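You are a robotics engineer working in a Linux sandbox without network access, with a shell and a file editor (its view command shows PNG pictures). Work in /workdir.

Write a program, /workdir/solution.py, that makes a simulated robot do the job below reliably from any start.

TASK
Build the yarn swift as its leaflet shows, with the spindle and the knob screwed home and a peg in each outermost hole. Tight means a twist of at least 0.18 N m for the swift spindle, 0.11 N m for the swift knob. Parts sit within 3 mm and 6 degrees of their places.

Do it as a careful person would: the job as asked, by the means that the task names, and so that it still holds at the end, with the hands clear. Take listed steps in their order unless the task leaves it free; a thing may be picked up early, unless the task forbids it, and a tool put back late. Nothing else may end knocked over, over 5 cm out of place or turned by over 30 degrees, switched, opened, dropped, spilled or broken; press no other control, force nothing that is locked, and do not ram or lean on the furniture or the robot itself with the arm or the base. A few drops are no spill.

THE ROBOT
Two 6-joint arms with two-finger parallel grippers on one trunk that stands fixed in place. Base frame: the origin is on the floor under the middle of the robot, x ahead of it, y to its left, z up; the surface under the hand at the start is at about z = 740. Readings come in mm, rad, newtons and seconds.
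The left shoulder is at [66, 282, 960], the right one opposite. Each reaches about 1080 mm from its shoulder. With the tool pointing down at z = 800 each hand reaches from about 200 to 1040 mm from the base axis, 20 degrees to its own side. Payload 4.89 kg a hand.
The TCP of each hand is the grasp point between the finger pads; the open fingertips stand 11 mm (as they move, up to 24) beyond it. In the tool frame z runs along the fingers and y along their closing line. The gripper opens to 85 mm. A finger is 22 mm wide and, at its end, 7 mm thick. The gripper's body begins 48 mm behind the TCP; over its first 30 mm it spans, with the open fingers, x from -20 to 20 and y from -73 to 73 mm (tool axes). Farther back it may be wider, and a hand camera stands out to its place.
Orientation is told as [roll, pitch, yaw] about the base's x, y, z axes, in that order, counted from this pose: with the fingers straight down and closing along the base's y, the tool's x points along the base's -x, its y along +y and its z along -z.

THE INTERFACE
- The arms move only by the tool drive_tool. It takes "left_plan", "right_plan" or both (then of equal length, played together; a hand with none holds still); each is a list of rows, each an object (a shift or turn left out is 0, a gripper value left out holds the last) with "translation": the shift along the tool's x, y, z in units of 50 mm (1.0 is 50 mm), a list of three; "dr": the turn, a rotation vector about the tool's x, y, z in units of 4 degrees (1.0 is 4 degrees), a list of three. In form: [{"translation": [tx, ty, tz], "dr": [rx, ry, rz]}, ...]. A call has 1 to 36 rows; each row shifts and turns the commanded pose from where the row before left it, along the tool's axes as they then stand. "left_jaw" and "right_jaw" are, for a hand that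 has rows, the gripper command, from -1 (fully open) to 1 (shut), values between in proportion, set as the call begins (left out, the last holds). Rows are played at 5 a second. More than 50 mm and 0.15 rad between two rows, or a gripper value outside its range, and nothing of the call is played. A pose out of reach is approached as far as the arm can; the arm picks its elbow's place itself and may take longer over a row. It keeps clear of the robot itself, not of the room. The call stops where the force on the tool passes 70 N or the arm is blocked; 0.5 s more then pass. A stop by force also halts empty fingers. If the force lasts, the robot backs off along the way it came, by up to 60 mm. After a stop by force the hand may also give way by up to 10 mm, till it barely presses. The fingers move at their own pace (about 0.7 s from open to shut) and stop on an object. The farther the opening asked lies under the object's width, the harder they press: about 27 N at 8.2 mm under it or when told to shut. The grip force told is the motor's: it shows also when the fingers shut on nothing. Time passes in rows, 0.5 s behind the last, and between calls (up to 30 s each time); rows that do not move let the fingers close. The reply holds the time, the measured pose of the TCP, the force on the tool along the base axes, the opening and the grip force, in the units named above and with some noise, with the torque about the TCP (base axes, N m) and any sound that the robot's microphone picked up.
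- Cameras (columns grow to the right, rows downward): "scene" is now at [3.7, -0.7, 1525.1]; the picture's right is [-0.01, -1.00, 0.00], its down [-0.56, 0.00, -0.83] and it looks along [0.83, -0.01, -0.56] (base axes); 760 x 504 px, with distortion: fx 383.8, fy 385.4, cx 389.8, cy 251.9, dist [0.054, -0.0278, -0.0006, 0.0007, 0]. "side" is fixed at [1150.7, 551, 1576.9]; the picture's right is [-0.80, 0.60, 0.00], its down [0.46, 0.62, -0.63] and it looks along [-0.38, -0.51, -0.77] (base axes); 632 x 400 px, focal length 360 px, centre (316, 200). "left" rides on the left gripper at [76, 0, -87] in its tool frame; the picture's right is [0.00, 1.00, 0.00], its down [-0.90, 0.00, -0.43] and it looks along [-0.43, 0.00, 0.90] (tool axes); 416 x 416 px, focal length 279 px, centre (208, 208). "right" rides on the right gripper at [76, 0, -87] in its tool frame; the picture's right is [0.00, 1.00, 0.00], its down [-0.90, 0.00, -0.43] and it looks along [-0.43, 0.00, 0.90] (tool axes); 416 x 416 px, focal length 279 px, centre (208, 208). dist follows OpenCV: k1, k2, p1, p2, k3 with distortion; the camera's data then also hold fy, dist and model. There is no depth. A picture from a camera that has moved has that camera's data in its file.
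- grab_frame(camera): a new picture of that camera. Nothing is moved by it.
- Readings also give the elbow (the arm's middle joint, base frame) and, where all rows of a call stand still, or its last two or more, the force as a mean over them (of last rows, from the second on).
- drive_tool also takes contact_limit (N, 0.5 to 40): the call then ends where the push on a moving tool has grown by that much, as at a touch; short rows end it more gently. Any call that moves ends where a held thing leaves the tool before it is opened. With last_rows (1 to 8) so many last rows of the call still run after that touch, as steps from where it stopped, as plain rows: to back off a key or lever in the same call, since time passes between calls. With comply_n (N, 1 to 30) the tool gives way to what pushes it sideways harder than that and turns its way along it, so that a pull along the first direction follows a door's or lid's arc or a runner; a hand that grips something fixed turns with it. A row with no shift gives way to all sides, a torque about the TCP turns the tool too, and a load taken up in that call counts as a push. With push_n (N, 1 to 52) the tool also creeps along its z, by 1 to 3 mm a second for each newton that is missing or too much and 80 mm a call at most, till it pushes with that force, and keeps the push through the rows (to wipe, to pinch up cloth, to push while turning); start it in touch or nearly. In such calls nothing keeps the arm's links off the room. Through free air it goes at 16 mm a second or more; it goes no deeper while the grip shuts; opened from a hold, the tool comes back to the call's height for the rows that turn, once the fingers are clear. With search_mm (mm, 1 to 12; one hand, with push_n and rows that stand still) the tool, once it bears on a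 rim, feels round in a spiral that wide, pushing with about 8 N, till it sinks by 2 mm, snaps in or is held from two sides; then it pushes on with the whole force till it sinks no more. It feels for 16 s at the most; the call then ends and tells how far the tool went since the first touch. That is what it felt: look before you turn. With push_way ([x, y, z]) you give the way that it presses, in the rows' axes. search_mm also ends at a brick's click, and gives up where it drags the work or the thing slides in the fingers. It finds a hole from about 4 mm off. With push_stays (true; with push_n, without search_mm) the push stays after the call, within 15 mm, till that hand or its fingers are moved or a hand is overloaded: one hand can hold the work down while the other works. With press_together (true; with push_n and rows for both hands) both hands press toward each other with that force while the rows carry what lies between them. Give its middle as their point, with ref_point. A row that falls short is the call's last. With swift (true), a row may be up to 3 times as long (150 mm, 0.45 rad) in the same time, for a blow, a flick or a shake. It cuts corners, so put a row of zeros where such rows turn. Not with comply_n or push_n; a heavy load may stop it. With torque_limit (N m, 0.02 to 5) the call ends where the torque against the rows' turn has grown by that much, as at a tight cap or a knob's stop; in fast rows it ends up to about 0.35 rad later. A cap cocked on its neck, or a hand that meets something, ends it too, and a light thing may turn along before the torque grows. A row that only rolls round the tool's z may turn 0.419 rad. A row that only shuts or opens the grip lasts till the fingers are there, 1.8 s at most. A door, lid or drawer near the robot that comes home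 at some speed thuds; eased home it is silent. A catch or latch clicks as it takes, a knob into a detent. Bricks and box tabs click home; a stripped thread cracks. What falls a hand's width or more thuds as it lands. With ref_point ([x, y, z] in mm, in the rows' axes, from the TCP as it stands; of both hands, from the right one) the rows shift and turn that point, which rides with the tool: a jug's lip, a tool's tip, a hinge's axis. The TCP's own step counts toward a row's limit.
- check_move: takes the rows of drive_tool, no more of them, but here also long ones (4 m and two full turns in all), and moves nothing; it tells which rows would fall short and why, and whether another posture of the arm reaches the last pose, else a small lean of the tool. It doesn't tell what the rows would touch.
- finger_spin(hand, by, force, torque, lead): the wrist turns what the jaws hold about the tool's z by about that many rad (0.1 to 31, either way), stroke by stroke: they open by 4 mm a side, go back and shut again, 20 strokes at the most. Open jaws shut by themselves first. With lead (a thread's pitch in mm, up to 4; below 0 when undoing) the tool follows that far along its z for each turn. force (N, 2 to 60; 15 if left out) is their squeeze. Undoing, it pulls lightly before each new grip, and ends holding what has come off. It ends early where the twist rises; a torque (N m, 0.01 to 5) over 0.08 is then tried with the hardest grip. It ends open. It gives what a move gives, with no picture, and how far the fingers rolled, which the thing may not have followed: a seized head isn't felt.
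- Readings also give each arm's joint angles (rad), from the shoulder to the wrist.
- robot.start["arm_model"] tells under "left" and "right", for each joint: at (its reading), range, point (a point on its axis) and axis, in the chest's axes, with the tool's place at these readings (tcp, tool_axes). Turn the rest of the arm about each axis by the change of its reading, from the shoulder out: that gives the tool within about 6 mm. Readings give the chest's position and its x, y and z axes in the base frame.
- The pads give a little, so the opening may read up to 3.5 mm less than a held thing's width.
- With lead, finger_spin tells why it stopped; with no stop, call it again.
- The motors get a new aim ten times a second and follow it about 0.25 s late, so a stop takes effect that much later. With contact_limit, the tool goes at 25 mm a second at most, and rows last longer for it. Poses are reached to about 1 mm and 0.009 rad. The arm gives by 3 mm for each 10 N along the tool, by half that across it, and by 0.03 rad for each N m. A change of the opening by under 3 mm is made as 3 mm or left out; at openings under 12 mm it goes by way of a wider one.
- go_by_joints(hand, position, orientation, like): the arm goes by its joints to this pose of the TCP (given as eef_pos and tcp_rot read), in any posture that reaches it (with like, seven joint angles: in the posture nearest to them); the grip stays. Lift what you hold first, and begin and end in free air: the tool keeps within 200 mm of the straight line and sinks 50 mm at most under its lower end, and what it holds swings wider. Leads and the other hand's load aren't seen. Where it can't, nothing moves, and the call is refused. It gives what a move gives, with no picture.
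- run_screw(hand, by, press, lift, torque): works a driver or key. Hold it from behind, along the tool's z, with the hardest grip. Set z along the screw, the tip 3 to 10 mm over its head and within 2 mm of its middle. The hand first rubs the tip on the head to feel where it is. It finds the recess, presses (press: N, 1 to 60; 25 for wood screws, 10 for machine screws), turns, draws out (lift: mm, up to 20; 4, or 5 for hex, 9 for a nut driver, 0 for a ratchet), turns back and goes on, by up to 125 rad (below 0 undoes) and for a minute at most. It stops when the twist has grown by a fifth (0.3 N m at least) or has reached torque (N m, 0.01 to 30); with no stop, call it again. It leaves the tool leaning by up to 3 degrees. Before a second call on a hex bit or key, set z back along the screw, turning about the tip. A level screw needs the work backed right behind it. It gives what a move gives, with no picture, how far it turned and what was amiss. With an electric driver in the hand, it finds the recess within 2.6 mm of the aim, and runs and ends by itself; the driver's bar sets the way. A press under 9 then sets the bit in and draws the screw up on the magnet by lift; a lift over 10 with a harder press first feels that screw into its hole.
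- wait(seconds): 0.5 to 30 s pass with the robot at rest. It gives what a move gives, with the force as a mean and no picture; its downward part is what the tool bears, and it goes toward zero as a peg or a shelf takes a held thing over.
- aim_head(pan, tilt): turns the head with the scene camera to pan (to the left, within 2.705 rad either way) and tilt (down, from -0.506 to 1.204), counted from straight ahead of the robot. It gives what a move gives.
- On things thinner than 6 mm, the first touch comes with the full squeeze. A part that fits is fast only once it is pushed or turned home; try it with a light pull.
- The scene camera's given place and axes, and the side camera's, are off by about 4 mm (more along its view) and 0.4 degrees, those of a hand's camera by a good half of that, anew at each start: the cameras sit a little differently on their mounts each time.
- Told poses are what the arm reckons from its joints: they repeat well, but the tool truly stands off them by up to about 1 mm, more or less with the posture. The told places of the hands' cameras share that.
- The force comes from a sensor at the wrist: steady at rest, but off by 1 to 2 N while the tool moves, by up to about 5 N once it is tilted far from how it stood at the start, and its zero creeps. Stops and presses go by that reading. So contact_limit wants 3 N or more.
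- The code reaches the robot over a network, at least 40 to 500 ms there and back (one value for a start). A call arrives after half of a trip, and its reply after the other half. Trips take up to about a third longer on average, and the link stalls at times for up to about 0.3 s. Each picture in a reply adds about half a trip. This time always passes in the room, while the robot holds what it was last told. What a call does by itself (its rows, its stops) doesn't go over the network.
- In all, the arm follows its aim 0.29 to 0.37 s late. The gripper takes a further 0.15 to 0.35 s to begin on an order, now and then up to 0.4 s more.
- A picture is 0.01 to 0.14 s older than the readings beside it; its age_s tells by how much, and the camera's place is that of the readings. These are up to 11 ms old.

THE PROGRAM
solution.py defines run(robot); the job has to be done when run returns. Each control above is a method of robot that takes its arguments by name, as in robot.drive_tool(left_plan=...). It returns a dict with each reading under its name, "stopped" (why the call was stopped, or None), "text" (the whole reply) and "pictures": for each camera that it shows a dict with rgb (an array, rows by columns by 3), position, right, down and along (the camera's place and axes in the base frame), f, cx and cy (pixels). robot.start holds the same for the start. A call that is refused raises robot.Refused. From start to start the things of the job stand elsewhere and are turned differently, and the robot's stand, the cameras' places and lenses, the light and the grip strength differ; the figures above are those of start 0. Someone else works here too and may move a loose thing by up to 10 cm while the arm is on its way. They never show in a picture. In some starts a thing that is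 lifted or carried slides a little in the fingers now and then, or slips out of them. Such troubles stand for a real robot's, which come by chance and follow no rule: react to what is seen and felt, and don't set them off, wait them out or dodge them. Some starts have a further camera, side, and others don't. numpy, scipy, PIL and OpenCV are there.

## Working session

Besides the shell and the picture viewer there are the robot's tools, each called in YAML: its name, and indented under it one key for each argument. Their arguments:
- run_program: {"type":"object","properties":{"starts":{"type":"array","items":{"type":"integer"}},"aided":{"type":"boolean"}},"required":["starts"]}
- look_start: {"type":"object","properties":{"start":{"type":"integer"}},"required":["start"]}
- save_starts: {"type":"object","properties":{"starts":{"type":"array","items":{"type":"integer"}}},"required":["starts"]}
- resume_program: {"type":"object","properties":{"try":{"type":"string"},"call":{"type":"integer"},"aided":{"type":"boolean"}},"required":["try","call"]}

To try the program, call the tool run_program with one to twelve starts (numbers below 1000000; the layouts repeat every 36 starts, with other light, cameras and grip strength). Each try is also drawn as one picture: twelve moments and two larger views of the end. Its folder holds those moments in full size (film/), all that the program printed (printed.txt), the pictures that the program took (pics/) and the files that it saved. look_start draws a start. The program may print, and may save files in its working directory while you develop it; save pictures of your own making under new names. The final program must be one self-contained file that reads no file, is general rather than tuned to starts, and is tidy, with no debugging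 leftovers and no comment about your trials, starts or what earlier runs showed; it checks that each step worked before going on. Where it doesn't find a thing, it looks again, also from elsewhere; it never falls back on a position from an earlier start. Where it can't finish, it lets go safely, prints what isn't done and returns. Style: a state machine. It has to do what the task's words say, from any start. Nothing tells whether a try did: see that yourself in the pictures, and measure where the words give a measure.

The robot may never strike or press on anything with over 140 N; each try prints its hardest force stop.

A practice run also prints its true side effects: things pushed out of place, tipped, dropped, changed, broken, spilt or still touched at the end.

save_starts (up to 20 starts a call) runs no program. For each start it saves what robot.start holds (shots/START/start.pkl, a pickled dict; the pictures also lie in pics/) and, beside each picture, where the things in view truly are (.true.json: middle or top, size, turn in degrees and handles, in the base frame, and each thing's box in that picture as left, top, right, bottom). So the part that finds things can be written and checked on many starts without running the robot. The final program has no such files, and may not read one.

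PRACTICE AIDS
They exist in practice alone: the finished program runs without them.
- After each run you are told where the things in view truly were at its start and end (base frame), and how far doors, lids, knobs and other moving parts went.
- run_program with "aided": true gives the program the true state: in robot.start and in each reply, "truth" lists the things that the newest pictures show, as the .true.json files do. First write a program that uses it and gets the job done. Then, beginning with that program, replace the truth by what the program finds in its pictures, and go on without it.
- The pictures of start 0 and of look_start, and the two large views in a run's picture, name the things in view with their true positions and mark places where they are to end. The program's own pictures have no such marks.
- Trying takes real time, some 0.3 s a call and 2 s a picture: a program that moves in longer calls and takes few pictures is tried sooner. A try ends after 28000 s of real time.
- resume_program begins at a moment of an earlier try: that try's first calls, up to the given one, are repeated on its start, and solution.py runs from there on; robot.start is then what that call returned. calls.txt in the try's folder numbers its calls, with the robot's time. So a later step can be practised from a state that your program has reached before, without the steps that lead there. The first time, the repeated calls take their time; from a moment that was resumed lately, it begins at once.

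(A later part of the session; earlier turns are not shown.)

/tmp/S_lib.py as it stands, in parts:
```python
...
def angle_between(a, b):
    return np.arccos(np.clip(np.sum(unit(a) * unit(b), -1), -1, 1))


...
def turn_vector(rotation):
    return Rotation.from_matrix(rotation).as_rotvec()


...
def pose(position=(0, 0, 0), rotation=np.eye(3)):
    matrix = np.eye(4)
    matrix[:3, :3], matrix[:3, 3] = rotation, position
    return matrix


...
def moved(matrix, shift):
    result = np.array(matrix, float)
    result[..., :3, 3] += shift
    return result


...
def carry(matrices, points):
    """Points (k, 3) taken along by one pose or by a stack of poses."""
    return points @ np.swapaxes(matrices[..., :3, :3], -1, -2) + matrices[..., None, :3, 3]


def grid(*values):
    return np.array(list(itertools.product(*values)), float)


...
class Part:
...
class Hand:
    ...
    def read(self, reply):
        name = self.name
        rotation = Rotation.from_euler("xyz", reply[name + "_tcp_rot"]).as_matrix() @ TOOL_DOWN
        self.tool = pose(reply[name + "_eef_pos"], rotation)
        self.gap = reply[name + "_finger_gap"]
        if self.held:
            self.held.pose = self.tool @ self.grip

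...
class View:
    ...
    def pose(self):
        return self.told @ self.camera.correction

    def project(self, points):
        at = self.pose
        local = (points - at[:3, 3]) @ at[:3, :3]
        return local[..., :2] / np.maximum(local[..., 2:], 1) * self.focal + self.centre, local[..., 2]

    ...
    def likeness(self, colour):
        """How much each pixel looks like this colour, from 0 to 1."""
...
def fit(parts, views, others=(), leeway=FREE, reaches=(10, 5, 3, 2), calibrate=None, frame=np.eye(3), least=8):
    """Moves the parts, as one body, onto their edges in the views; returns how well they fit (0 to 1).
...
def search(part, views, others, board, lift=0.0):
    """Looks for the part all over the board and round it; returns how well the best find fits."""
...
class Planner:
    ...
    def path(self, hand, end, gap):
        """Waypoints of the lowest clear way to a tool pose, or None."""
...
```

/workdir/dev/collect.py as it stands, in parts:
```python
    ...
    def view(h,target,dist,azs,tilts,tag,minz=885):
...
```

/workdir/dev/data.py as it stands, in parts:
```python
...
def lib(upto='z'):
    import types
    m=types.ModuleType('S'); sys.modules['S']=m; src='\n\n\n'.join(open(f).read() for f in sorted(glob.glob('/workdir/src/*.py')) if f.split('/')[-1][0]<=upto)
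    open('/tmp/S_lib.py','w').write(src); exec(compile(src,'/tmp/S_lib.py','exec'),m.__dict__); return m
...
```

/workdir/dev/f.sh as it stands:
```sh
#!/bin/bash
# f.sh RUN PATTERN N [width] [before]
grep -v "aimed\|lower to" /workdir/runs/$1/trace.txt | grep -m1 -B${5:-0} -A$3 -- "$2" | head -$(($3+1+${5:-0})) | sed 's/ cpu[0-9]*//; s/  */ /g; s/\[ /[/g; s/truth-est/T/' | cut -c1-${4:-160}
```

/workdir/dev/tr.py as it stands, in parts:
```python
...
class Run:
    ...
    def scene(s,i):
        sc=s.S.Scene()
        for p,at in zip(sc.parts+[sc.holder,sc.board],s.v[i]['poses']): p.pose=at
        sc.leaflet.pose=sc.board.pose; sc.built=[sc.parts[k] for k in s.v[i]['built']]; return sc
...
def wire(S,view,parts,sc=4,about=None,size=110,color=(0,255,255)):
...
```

View /workdir/view/m.png

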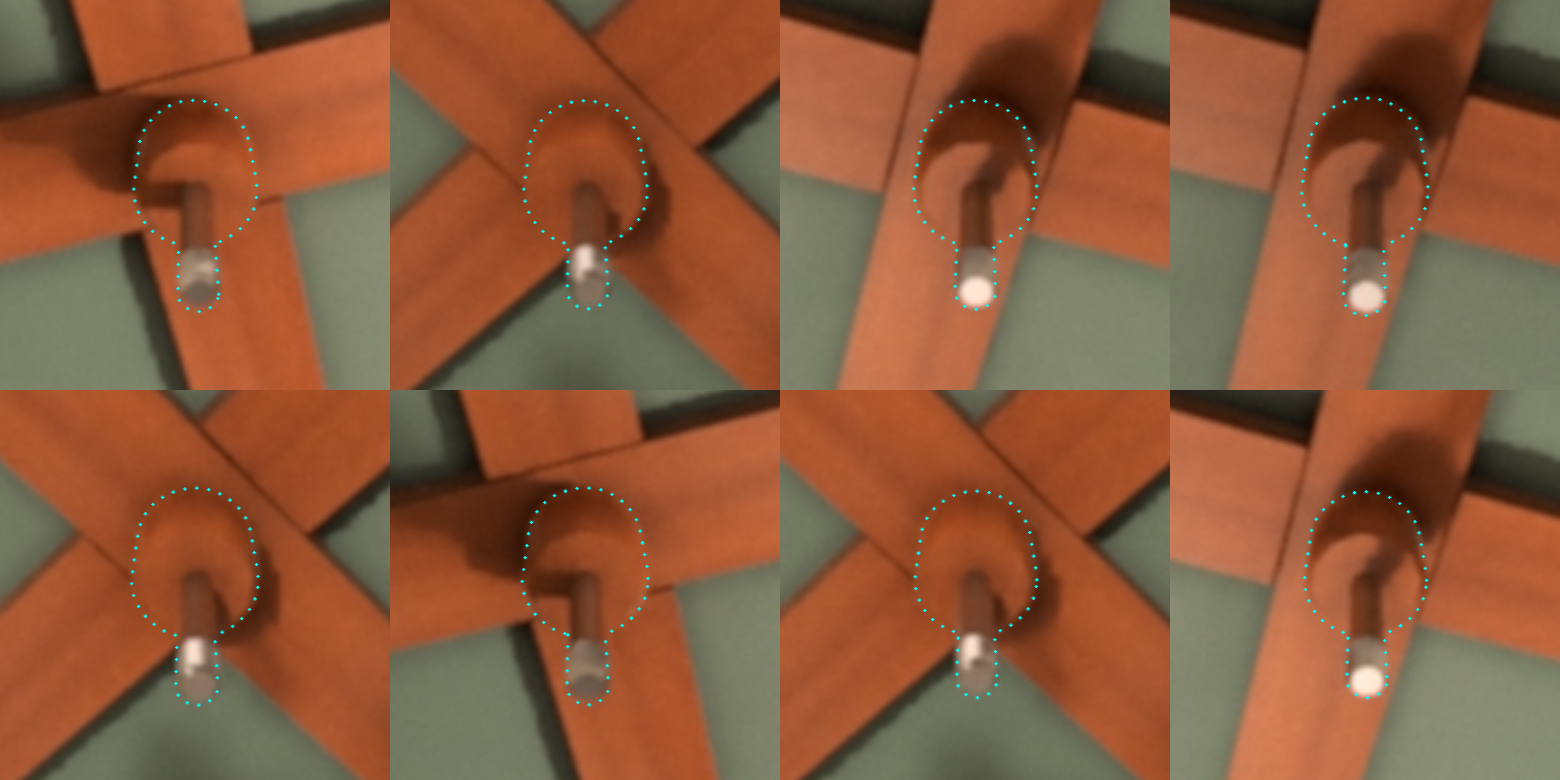

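```bash
cd /workdir/dev; export OMP_NUM_THREADS=1 OPENBLAS_NUM_THREADS=1; cat > t_seat.py <<'E'
# scores of the seat check with the part there (+) and, in the views of the step before, not there (-)
import sys,glob,re; sys.path.insert(0,'/workdir/dev')
import data,tr,numpy as np,cv2,collections
S=data.lib(); np.set_printoptions(precision=2,suppress=True,linewidth=200)
R=collections.defaultdict(list)
NEXT={'CROSS_FOOT':(S.SPINDLE,44.5,0),'TIGHTEN_SPINDLE':(S.WASHER,43,0),'LOWER_WASHER':(S.ARM,55,0),'LOWER_ARM':(S.ARM,55,1),'UPPER_ARM':(S.WASHER,67,0),'UPPER_WASHER':(S.KNOB,90,0)}
THIS={'CROSS_FOOT':(S.CROSS_FOOT,0,1),'SPINDLE':(S.SPINDLE,43,0),'TIGHTEN_SPINDLE':(S.SPINDLE,38.5,0),'LOWER_WASHER':(S.WASHER,43,0),'LOWER_ARM':(S.ARM,55,0),'UPPER_ARM':(S.ARM,55,1),'UPPER_WASHER':(S.WASHER,67,0),'KNOB':(S.KNOB,88,0),'TIGHTEN_KNOB':(S.KNOB,83,0)}
for d in sorted(glob.glob('/workdir/runs/02[246]_*')):
    r=tr.Run(S,d.split('/')[-1]); L=open(d+'/trace.txt').read().split('\n')
    for a,b in zip(L,L[1:]):
        m=re.search(r' v(\d+) .*height_in_seat (\w+)',a)
        if not m or ('==' not in b and '_start60' not in d): continue
        i=int(m[1]); st=r.v[i-1]['state']; n=3 if 'TIGHTEN' in st else 2
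        if i>=len(r.v): continue
        sc=r.scene(i); vs=[r.view(k,sc) for k in range(i-n,i)]; built=[sc.parts[k] for k in r.v[i-1]['built']]
        def score(shape,h,cross,others):
            base=sc.built[4].pose if cross and shape is S.ARM else sc.foot.pose@S.pose(S.UP*h)
            t=S.Part('',shape,base@(S.CROSSWISE if cross else np.eye(4)))
            return S.fit([t],vs,others,(2,2,5,.04,.04,.04),(6,4,3,2))
        if st=='PEGS':
            p=sc.built[-1]
            if p.shape is S.PEG: R['PEGS+'].append(S.fit([S.Part('',S.PEG,p.pose)],vs,sc.built[:-1],(2,2,5,.04,.04,.04),(6,4,3,2)))
            continue
        if st in THIS and sc.built[-1].shape is THIS[st][0]: R[st+'+'].append(score(*THIS[st],sc.built[:-1]))
        if st in NEXT: R['after '+st+'-'].append(score(*NEXT[st],sc.built))
for k,v in R.items(): v=np.sort(v); print(k,len(v),v[:5],np.median(v).round(2),v[-4:])
E
time python t_seat.py; cd ..; for s in 40 66; do dev/f.sh 026_start$s "== UPPER_ARM" 14 150; done
```

```text
CROSS_FOOT+ 35 [0.82 0.84 0.88 0.88 0.9 ] 0.94 [0.96 0.96 0.97 0.97]
after CROSS_FOOT- 35 [0.06 0.07 0.08 0.08 0.08] 0.13 [0.16 0.16 0.17 0.18]
SPINDLE+ 35 [0.53 0.54 0.55 0.56 0.56] 0.62 [0.67 0.68 0.69 0.69]
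TIGHTEN_SPINDLE+ 37 [0.48 0.49 0.53 0.56 0.56] 0.62 [0.66 0.68 0.69 0.7 ]
after TIGHTEN_SPINDLE- 38 [0. 0. 0. 0. 0.] 0.01 [0.02 0.02 0.02 0.04]
LOWER_WASHER+ 34 [0.88 0.88 0.88 0.88 0.88] 0.92 [0.93 0.94 0.94 0.94]
after LOWER_WASHER- 35 [0. 0. 0. 0. 0.] 0.01 [0.04 0.04 0.04 0.05]
LOWER_ARM+ 34 [0.82 0.82 0.82 0.84 0.84] 0.89 [0.96 0.96 0.97 0.97]
after LOWER_ARM- 34 [0.02 0.02 0.03 0.03 0.03] 0.05 [0.08 0.09 0.09 0.09]
UPPER_ARM+ 34 [0.82 0.84 0.86 0.86 0.87] 0.9 [0.94 0.94 0.96 0.96]
after UPPER_ARM- 34 [0. 0. 0. 0. 0.] 0.01 [0.02 0.03 0.03 0.03]
UPPER_WASHER+ 33 [0.77 0.82 0.82 0.84 0.85] 0.88 [0.91 0.91 0.91 0.92]
after UPPER_WASHER- 33 [0. 0. 0. 0. 0.] 0.0 [0. 0. 0. 0.]
KNOB+ 33 [0.86 0.88 0.88 0.88 0.89] 0.93 [0.95 0.95 0.95 0.96]
TIGHTEN_KNOB+ 33 [0.85 0.89 0.91 0.91 0.92] 0.94 [0.95 0.96 0.96 0.96]
PEGS+ 132 [0.88 0.88 0.88 0.89 0.9 ] 0.94 [0.96 0.96 0.96 0.96]
[c181 v57 t506] == UPPER_ARM
[c185 v59 t516] located arm [787.6 393.2 757. ] tilt180.0 yaw0.7 | T [1.4 0.8 0. ] tilt180 yaw1.0
[c185 v59 t516] pick arm left lean0 cost1.3 open46 grip [-35. 0. 20.7] goal [765.4 10.7 816. ] tilt180.0 yaw15.9
[c191 v60 t526] picked gap 30.0
[c195 v62 t533] grip change [-0.2 -0.2 -0. ] [-0. 0.1 -0. ] score 0.65 | T [2.1 0.6 -0.3] tilt180 yaw16.0
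[c195 v62 t533] swift 0.73 [765.3 10.4 758. ] tilt0.0 yaw105.8 | T [1.7 0.6 0. ] tilt0 yaw-74.0 armyaw106.1
[c198 v62 t541] came down True 2.4
[c204 v64 t551] swift 0.85 [765.4 10.4 757.9] tilt0.0 yaw106.0 | T [1.6 0.6 0.1] tilt0 yaw-74.0 armyaw106.1
[c204 v64 t551] height_in_seat arm None | T [1.7 0.6 0. ] tilt0 yaw-74.0
[c204 v64 t551] SETBACK the arm does not sit right
[c222 v72 t574] swift 0.41 [766.7 10.8 758. ] tilt0.0 yaw106.4 | T [0.3 0.2 -0. ] tilt0 yaw-74.0 armyaw106.7
[c222 v72 t574] swift 0.23 [751.3 5.5 758. ] tilt0.0 yaw108.0 | T [15.7 5.5 -0. ] tilt0 yaw-74.0 armyaw108.3
[c222 v72 t574] swift 0.08 [771.3 29.5 758. ] tilt0.0 yaw99.0 | T [-4.3 -18.5 -0. ] tilt0 yaw-74.0 armyaw99.3
[c222 v72 t574] swift 0.02 [779.3 -70.5 758. ] tilt0.0 yaw114.0 | T [-12.3 81.5 -0. ] tilt0 yaw-74.0 armyaw114.3
[c222 v72 t574] swift 0.44 [766.8 10.7 758. ] tilt0.0 yaw106.4 | T [0.2 0.3 -0. ] tilt0 yaw-74.0 armyaw106.7
[c187 v57 t583] == UPPER_ARM
[c192 v59 t596] located arm [791.4 357.2 757. ] tilt180.0 yaw0.6 | T [0.6 -0.2 -0. ] tilt180 yaw1.0
[c192 v59 t596] pick arm left lean0 cost1.2 open46 grip [-35. 0. 20.7] goal [728.8 -33.4 816. ] tilt180.0 yaw-44.0
[c198 v60 t610] picked gap 30.1
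[c202 v62 t618] grip change [0. -0.9 -0.1] [-0. 0.3 0.1] score 0.64 | T [1.6 0.2 0.1] tilt180 yaw-44.0
[c202 v62 t618] swift 0.56 [728.6 -33.8 758. ] tilt0.0 yaw45.6 | T [-0.6 0.8 -0. ] tilt0 yaw45.0 armyaw46.0
[c206 v62 t632] FEEL stopped in row 1 (left hand): it sank and bears again, or is held from two sides; the commanded pose is now the measured one ['th
[c206 v62 t632] came down True -1.1
[c212 v64 t644] swift 0.55 [727.8 -32.6 758. ] tilt0.0 yaw45.2 | T [0.2 -0.4 -0. ] tilt0 yaw45.0 armyaw45.9
[c212 v64 t644] height_in_seat arm None | T [-0.6 1.8 -0. ] tilt0 yaw46.0
[c212 v64 t644] SETBACK the arm does not sit right
[c231 v72 t682] swift 0.44 [728.7 -33.5 758. ] tilt0.0 yaw45.8 | T [-0.7 0.5 -0. ] tilt0 yaw45.0 armyaw46.8
[c231 v72 t682] swift 0.21 [714.5 -18.7 758. ] tilt0.0 yaw42.0 | T [13.5 -14.3 -0. ] tilt0 yaw45.0 armyaw43.0
[c231 v72 t682] swift 0.00 [946.5 107.3 758. ] tilt0.0 yaw90.0 | T [-218.5 -140.3 -0. ] tilt0 yaw45.0 armyaw91.0
[c231 v72 t682] swift 0.00 [946.5 -2.7 758. ] tilt0.0 yaw90.0 | T [-218.5 -30.3 -0. ] tilt0 yaw45.0 armyaw91.0
real	0m34.107s
user	0m32.787s
sys	0m0.515s
```

```bash
cd /workdir/dev; export OMP_NUM_THREADS=1 OPENBLAS_NUM_THREADS=1; cat > /tmp/t4.py <<'E'
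import sys; sys.path.insert(0,'/workdir/dev')
import data,tr,numpy as np,cv2
S=data.lib(); np.set_printoptions(precision=1,suppress=True)
ims=[]
for n in ('026_start40','026_start66'):
    r=tr.Run(S,n); grp=(62,63)
    sc=r.scene(64); vs=[r.view(i,sc) for i in grp]; low=sc.built[4]; at=low.pose@S.CROSSWISE; up=[a for a in sc.arms if a is not low][0]
    print([(t['name'],t['centre'],t['tilt'],t['yaw']) for t in r.v[63]['truth'] if 'arm' in t['name']], low.position, S.angle_between(low.axis,S.UP)/S.DEG)
    for h in (0,14,28):
        t=S.Part('',S.ARM,S.moved(at,S.UP*h)); s=S.fit([t],vs,sc.built,(2,2,5,.04,.04,.04),(6,4,3,2))
        print(grp,h,'%.2f'%s,t.position-at[:3,3],'%.1f'%(S.angle_between(t.axis,at[:3,2])/S.DEG), S.turn_vector(at[:3,:3].T@t.pose[:3,:3])/S.DEG)
    for v in vs: ims.append(tr.wire(S,v,[S.Part('',S.ARM,at)],1))
cv2.imwrite('/workdir/view/m.png',np.hstack(ims)[...,::-1])
E
python /tmp/t4.py; cd ..; dev/f.sh 026_start54 "== LOWER_ARM" 12 150;  dev/f.sh 026_start64 "== FOOT" 12 150; dev/f.sh 026_start67 "== CROSS_FOOT" 22 150
```

```text
[('swift arm', [767.0, 11.0, 813.0], 0, -74.0), ('swift arm', [767.0, 11.0, 813.0], 180, 16.0)] [765.4  10.4 812.9] 5.399738656763834e-06
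(62, 63) 0 0.50 [ 0.3 -0.1 -0.5] 0.2 [-0.2 -0.1  0.2]
(62, 63) 14 0.49 [ 0.3 -0.2 -0.6] 0.3 [ 0.3 -0.1  0.2]
(62, 63) 28 0.20 [ 2.8 -0.8 31.2] 0.5 [-0.2 -0.5 -0. ]
[('swift arm', [728.0, -32.0, 813.0], 0, 46.0), ('swift arm', [728.0, -32.0, 813.0], 180, -44.0)] [727.8 -32.6 813. ] 7.871404088081626e-06
(62, 63) 0 0.35 [-0.5  0.2 -0.6] 0.3 [-0.3 -0.1  0.4]
(62, 63) 14 0.31 [-0.8  0.6  7.5] 2.9 [-0.5  2.9  0.3]
(62, 63) 28 0.25 [ 0.4  0.3 19.8] 1.9 [-0.7 -1.8 -0. ]
[c155 v50 t452] == LOWER_ARM
[c160 v52 t466] located arm [839.8 241. 757. ] tilt0.0 yaw0.4 | T [-0.8 2. 0. ] tilt0 yaw1.0
[c160 v52 t466] pick arm left lean-8 cost1.5 open46 grip [-0.6 0. 20.3] goal [804.3 -84.5 813. ] tilt0.0 yaw-29.7
[c167 v53 t480] SETBACK the fingers did not get the arm right
[c187 v61 t506] swift 0.83 [804.3 -84.8 758.2] tilt0.0 yaw150.3 | T [-0.3 0.8 -0.2] tilt0 yaw-29.0
[c187 v61 t506] survey arm [840. 173. 757.] t0; arm [839. 316. 757.] t180; peg [795. -348. 807.] t0; peg [845. -348. 807.] t0; peg [895. -348. 807.] t
[c187 v61 t506] == LOWER_ARM
[c191 v63 t518] located arm [840.7 174.8 757. ] tilt0.0 yaw178.3 | T [-0.7 0.2 -0. ] tilt0 yaw-2.0
[c191 v63 t518] pick arm left lean8 cost1.5 open46 grip [-0.6 0. 20.3] goal [804.3 -84.8 813.2] tilt0.0 yaw150.3
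[c198 v64 t533] picked gap 29.9
[c202 v66 t538] grip change [0.7 -1. -0.2] [-0. -0.1 -0.1] score 0.78 | T [0.2 1.2 0.3] tilt1 yaw-30.0
[c202 v66 t538] swift 0.67 [804. -85.9 758. ] tilt0.0 yaw150.2 | T [0. 1.9 0. ] tilt0 yaw-29.0
[c207 v66 t548] came down True 1.5
[c41 v18 t66] == FOOT
[c45 v20 t90] located swift foot [817.6 -38.7 758. ] tilt0.0 yaw0.1 | T [1.4 -0.3 0. ] tilt0 yaw0.0
[c45 v20 t90] pick swift foot right lean0 cost0.7 open56 grip [0. 0. 16.5] goal [807.2 -47.1 758. ] tilt0.0 yaw-30.9
[c50 v21 t102] SETBACK the fingers met something on their way to the swift foot
[c69 v29 t131] survey swift foot [907. 0. 758.] t0; cross foot [844. -253. 758.] t180; arm [852. 257. 757.] t0; arm [853. 333. 757.] t180; peg [792. -
[c69 v29 t131] == FOOT
[c75 v32 t146] located spindle [703.2 -105.8 763.7] tilt90.0 yaw-46.0 | T [1.8 -0.2 0.3] tilt90 yaw-46.0
[c75 v32 t146] put aside spindle
[c75 v32 t146] pick spindle left lean-90 cost2.1 open46 grip [-14.5 0. 18.2] goal [730.2 144.1 763.8] tilt90.0 yaw90.0
[c82 v33 t167] picked gap 28.9
[c84 v34 t170] grip change [0.3 -0.8 0.2] [0. -0.1 0. ] score 0.74 | T [-1.2 0.3 0.1] tilt90 yaw0.0
[c94 v36 t188] located swift foot [906.9 0.2 758. ] tilt0.0 yaw2.0 | T [-0.9 -0.2 0. ] tilt0 yaw2.0
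[c94 v36 t188] pick swift foot right lean-8 cost1.9 open56 grip [-0.7 0. 18.1] goal [807.2 -47.1 758. ] tilt0.0 yaw-30.9
[c82 v29 t154] == CROSS_FOOT
[c87 v31 t171] located cross foot [799.7 -84. 758. ] tilt180.0 yaw0.7 | T [-0.7 -1. 0. ] tilt180 yaw1.0
[c87 v31 t171] pick cross foot right lean0 cost1.8 open56 grip [-35. 0. 18.5] goal [757.5 108.3 761. ] tilt180.0 yaw30.9
[c93 v32 t183] picked gap 40.0
[c97 v34 t187] grip change [0. -0.3 -0. ] [0. -0. -0.3] score 0.96 | T [-0.9 0.2 0.3] tilt180 yaw31.0
[c97 v34 t187] swift 0.96 [758.1 109.9 758. ] tilt0.0 yaw120.7 | T [-0.1 -0.9 -0. ] tilt0 yaw-59.0
[c100 v34 t195] came down False 6.2
[c105 v36 t200] grip change [0.1 0.2 -0.1] [0. -0.1 0.1] score 0.96 | T [-0.9 0.2 -0.1] tilt180 yaw31.0
[c105 v36 t200] swift 0.97 [758.6 110.3 758.1] tilt0.0 yaw120.7 | T [-0.6 -0.3 -0.1] tilt0 yaw-59.0
[c108 v36 t208] came down False 6.7
[c113 v38 t213] grip change [-0.1 -0.1 -0. ] [0. 0. 0.] score 0.96 | T [-0.2 -0.3 0.4] tilt180 yaw31.0
[c113 v38 t213] swift 0.95 [758.9 111. 758.1] tilt0.0 yaw120.9 | T [-0.9 0. -0.1] tilt0 yaw-59.0
[c117 v38 t221] came down False 9.1
[c122 v40 t226] grip change [-0.1 -0. 0.1] [-0. -0.1 0. ] score 0.96 | T [-0.8 -0.6 -0.3] tilt180 yaw31.0
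[c122 v40 t226] swift 0.96 [758.9 111.4 757.9] tilt0.0 yaw120.7 | T [-0.9 -0.4 0.1] tilt0 yaw-59.0
[c125 v40 t234] came down False 8.6
[c130 v42 t239] grip change [-0.3 -0. 0.2] [-0. -0. 0.] score 0.96 | T [-0.5 0.1 -0. ] tilt180 yaw31.0
[c130 v42 t239] swift 0.97 [757.9 111.6 758.2] tilt0.0 yaw120.6 | T [0.1 -0.6 -0.2] tilt0 yaw-59.0
[c136 v42 t251] came down True 3.2
[c142 v44 t263] swift 0.95 [757. 113.1 757.9] tilt0.0 yaw120.5 | T [-1. -1.1 0.1] tilt0 yaw-59.0
[c142 v44 t263] height_in_seat cross foot 0.1 | T [-1.9 0.4 -0.2] tilt0 yaw-59.0
[c142 v44 t263] == SPINDLE
[c148 v47 t274] located spindle [607. -8.2 754.8] tilt90.0 yaw-139.6 | T [0. -0.8 0.2] tilt90 yaw-49.0
```

View /workdir/view/m.png

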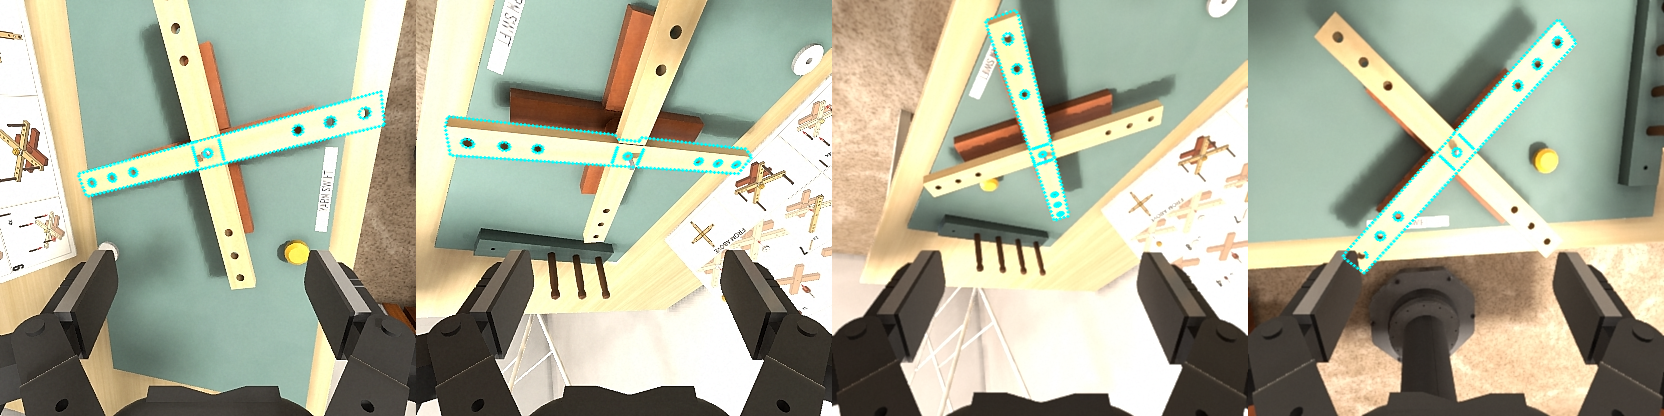

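```bash
cd /workdir/dev; export OMP_NUM_THREADS=1 OPENBLAS_NUM_THREADS=1; cat > /tmp/t5.py <<'E'
import sys; sys.path.insert(0,'/workdir/dev')
import data,tr,numpy as np,cv2
S=data.lib(); np.set_printoptions(precision=2,suppress=True,linewidth=150)
ims=[]
for n in ('026_start40','026_start66'):
    r=tr.Run(S,n); sc=r.scene(64); at=sc.built[4].pose@S.CROSSWISE
    for i in (62,63):
        v=r.view(i,sc); pts=S.carry(at,S.grid((-140,-110,-60,60,110,140),[8],[-8])); px=v.project(pts)[0].round().astype(int)
        print(n,i,'green',v.camera.green,v.camera.brightness.round())
        for x,y in px[::2]: print('  ',v.rgb[y,x],v.chroma[y,x],v.brightness[y,x].round(2),v.likeness('pale')[y,x].round(2),v.likeness('white')[y,x].round(2))
        ims.append(np.vstack([v.likeness('pale'),v.likeness('white')])*255)
cv2.imwrite('/workdir/view/m.png',np.hstack(ims))
E
python /tmp/t5.py
```

```text
026_start40 62 green [-0.17 -0.08] 171.0
   [255. 255. 196.] [ 0.3  -0.17] 1.4 1.0 0.04
   [255. 254. 200.] [ 0.3  -0.15] 1.4 1.0 0.07
   [255. 255. 222.] [ 0.17 -0.05] 1.45 0.04 0.59
026_start40 63 green [-0.16 -0.08] 183.0
   [255. 255. 220.] [ 0.16 -0.06] 1.35 0.05 0.39
   [254. 254. 215.] [ 0.16 -0.08] 1.35 0.06 0.3
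   [255. 255. 225.] [ 0.16 -0.04] 1.36 0.03 0.66
026_start66 62 green [-0.13 -0.1 ] 177.0
   [254. 254. 219.] [ 0.12 -0.05] 1.39 0.02 0.25
   [255. 255. 216.] [ 0.13 -0.06] 1.39 0.02 0.18
   [255. 255. 208.] [ 0.13 -0.1 ] 1.37 0.03 0.07
026_start66 63 green [-0.12 -0.1 ] 182.0
   [254. 255. 234.] [0.12 0.01] 1.38 0.01 0.84
   [255. 255. 228.] [ 0.12 -0.01] 1.37 0.01 0.54
   [255. 255. 223.] [ 0.12 -0.03] 1.36 0.02 0.36[ WARN:0@0.321] global loadsave.cpp:1063 imwrite_ Unsupported depth image for selected encoder is fallbacked to CV_8U.
```

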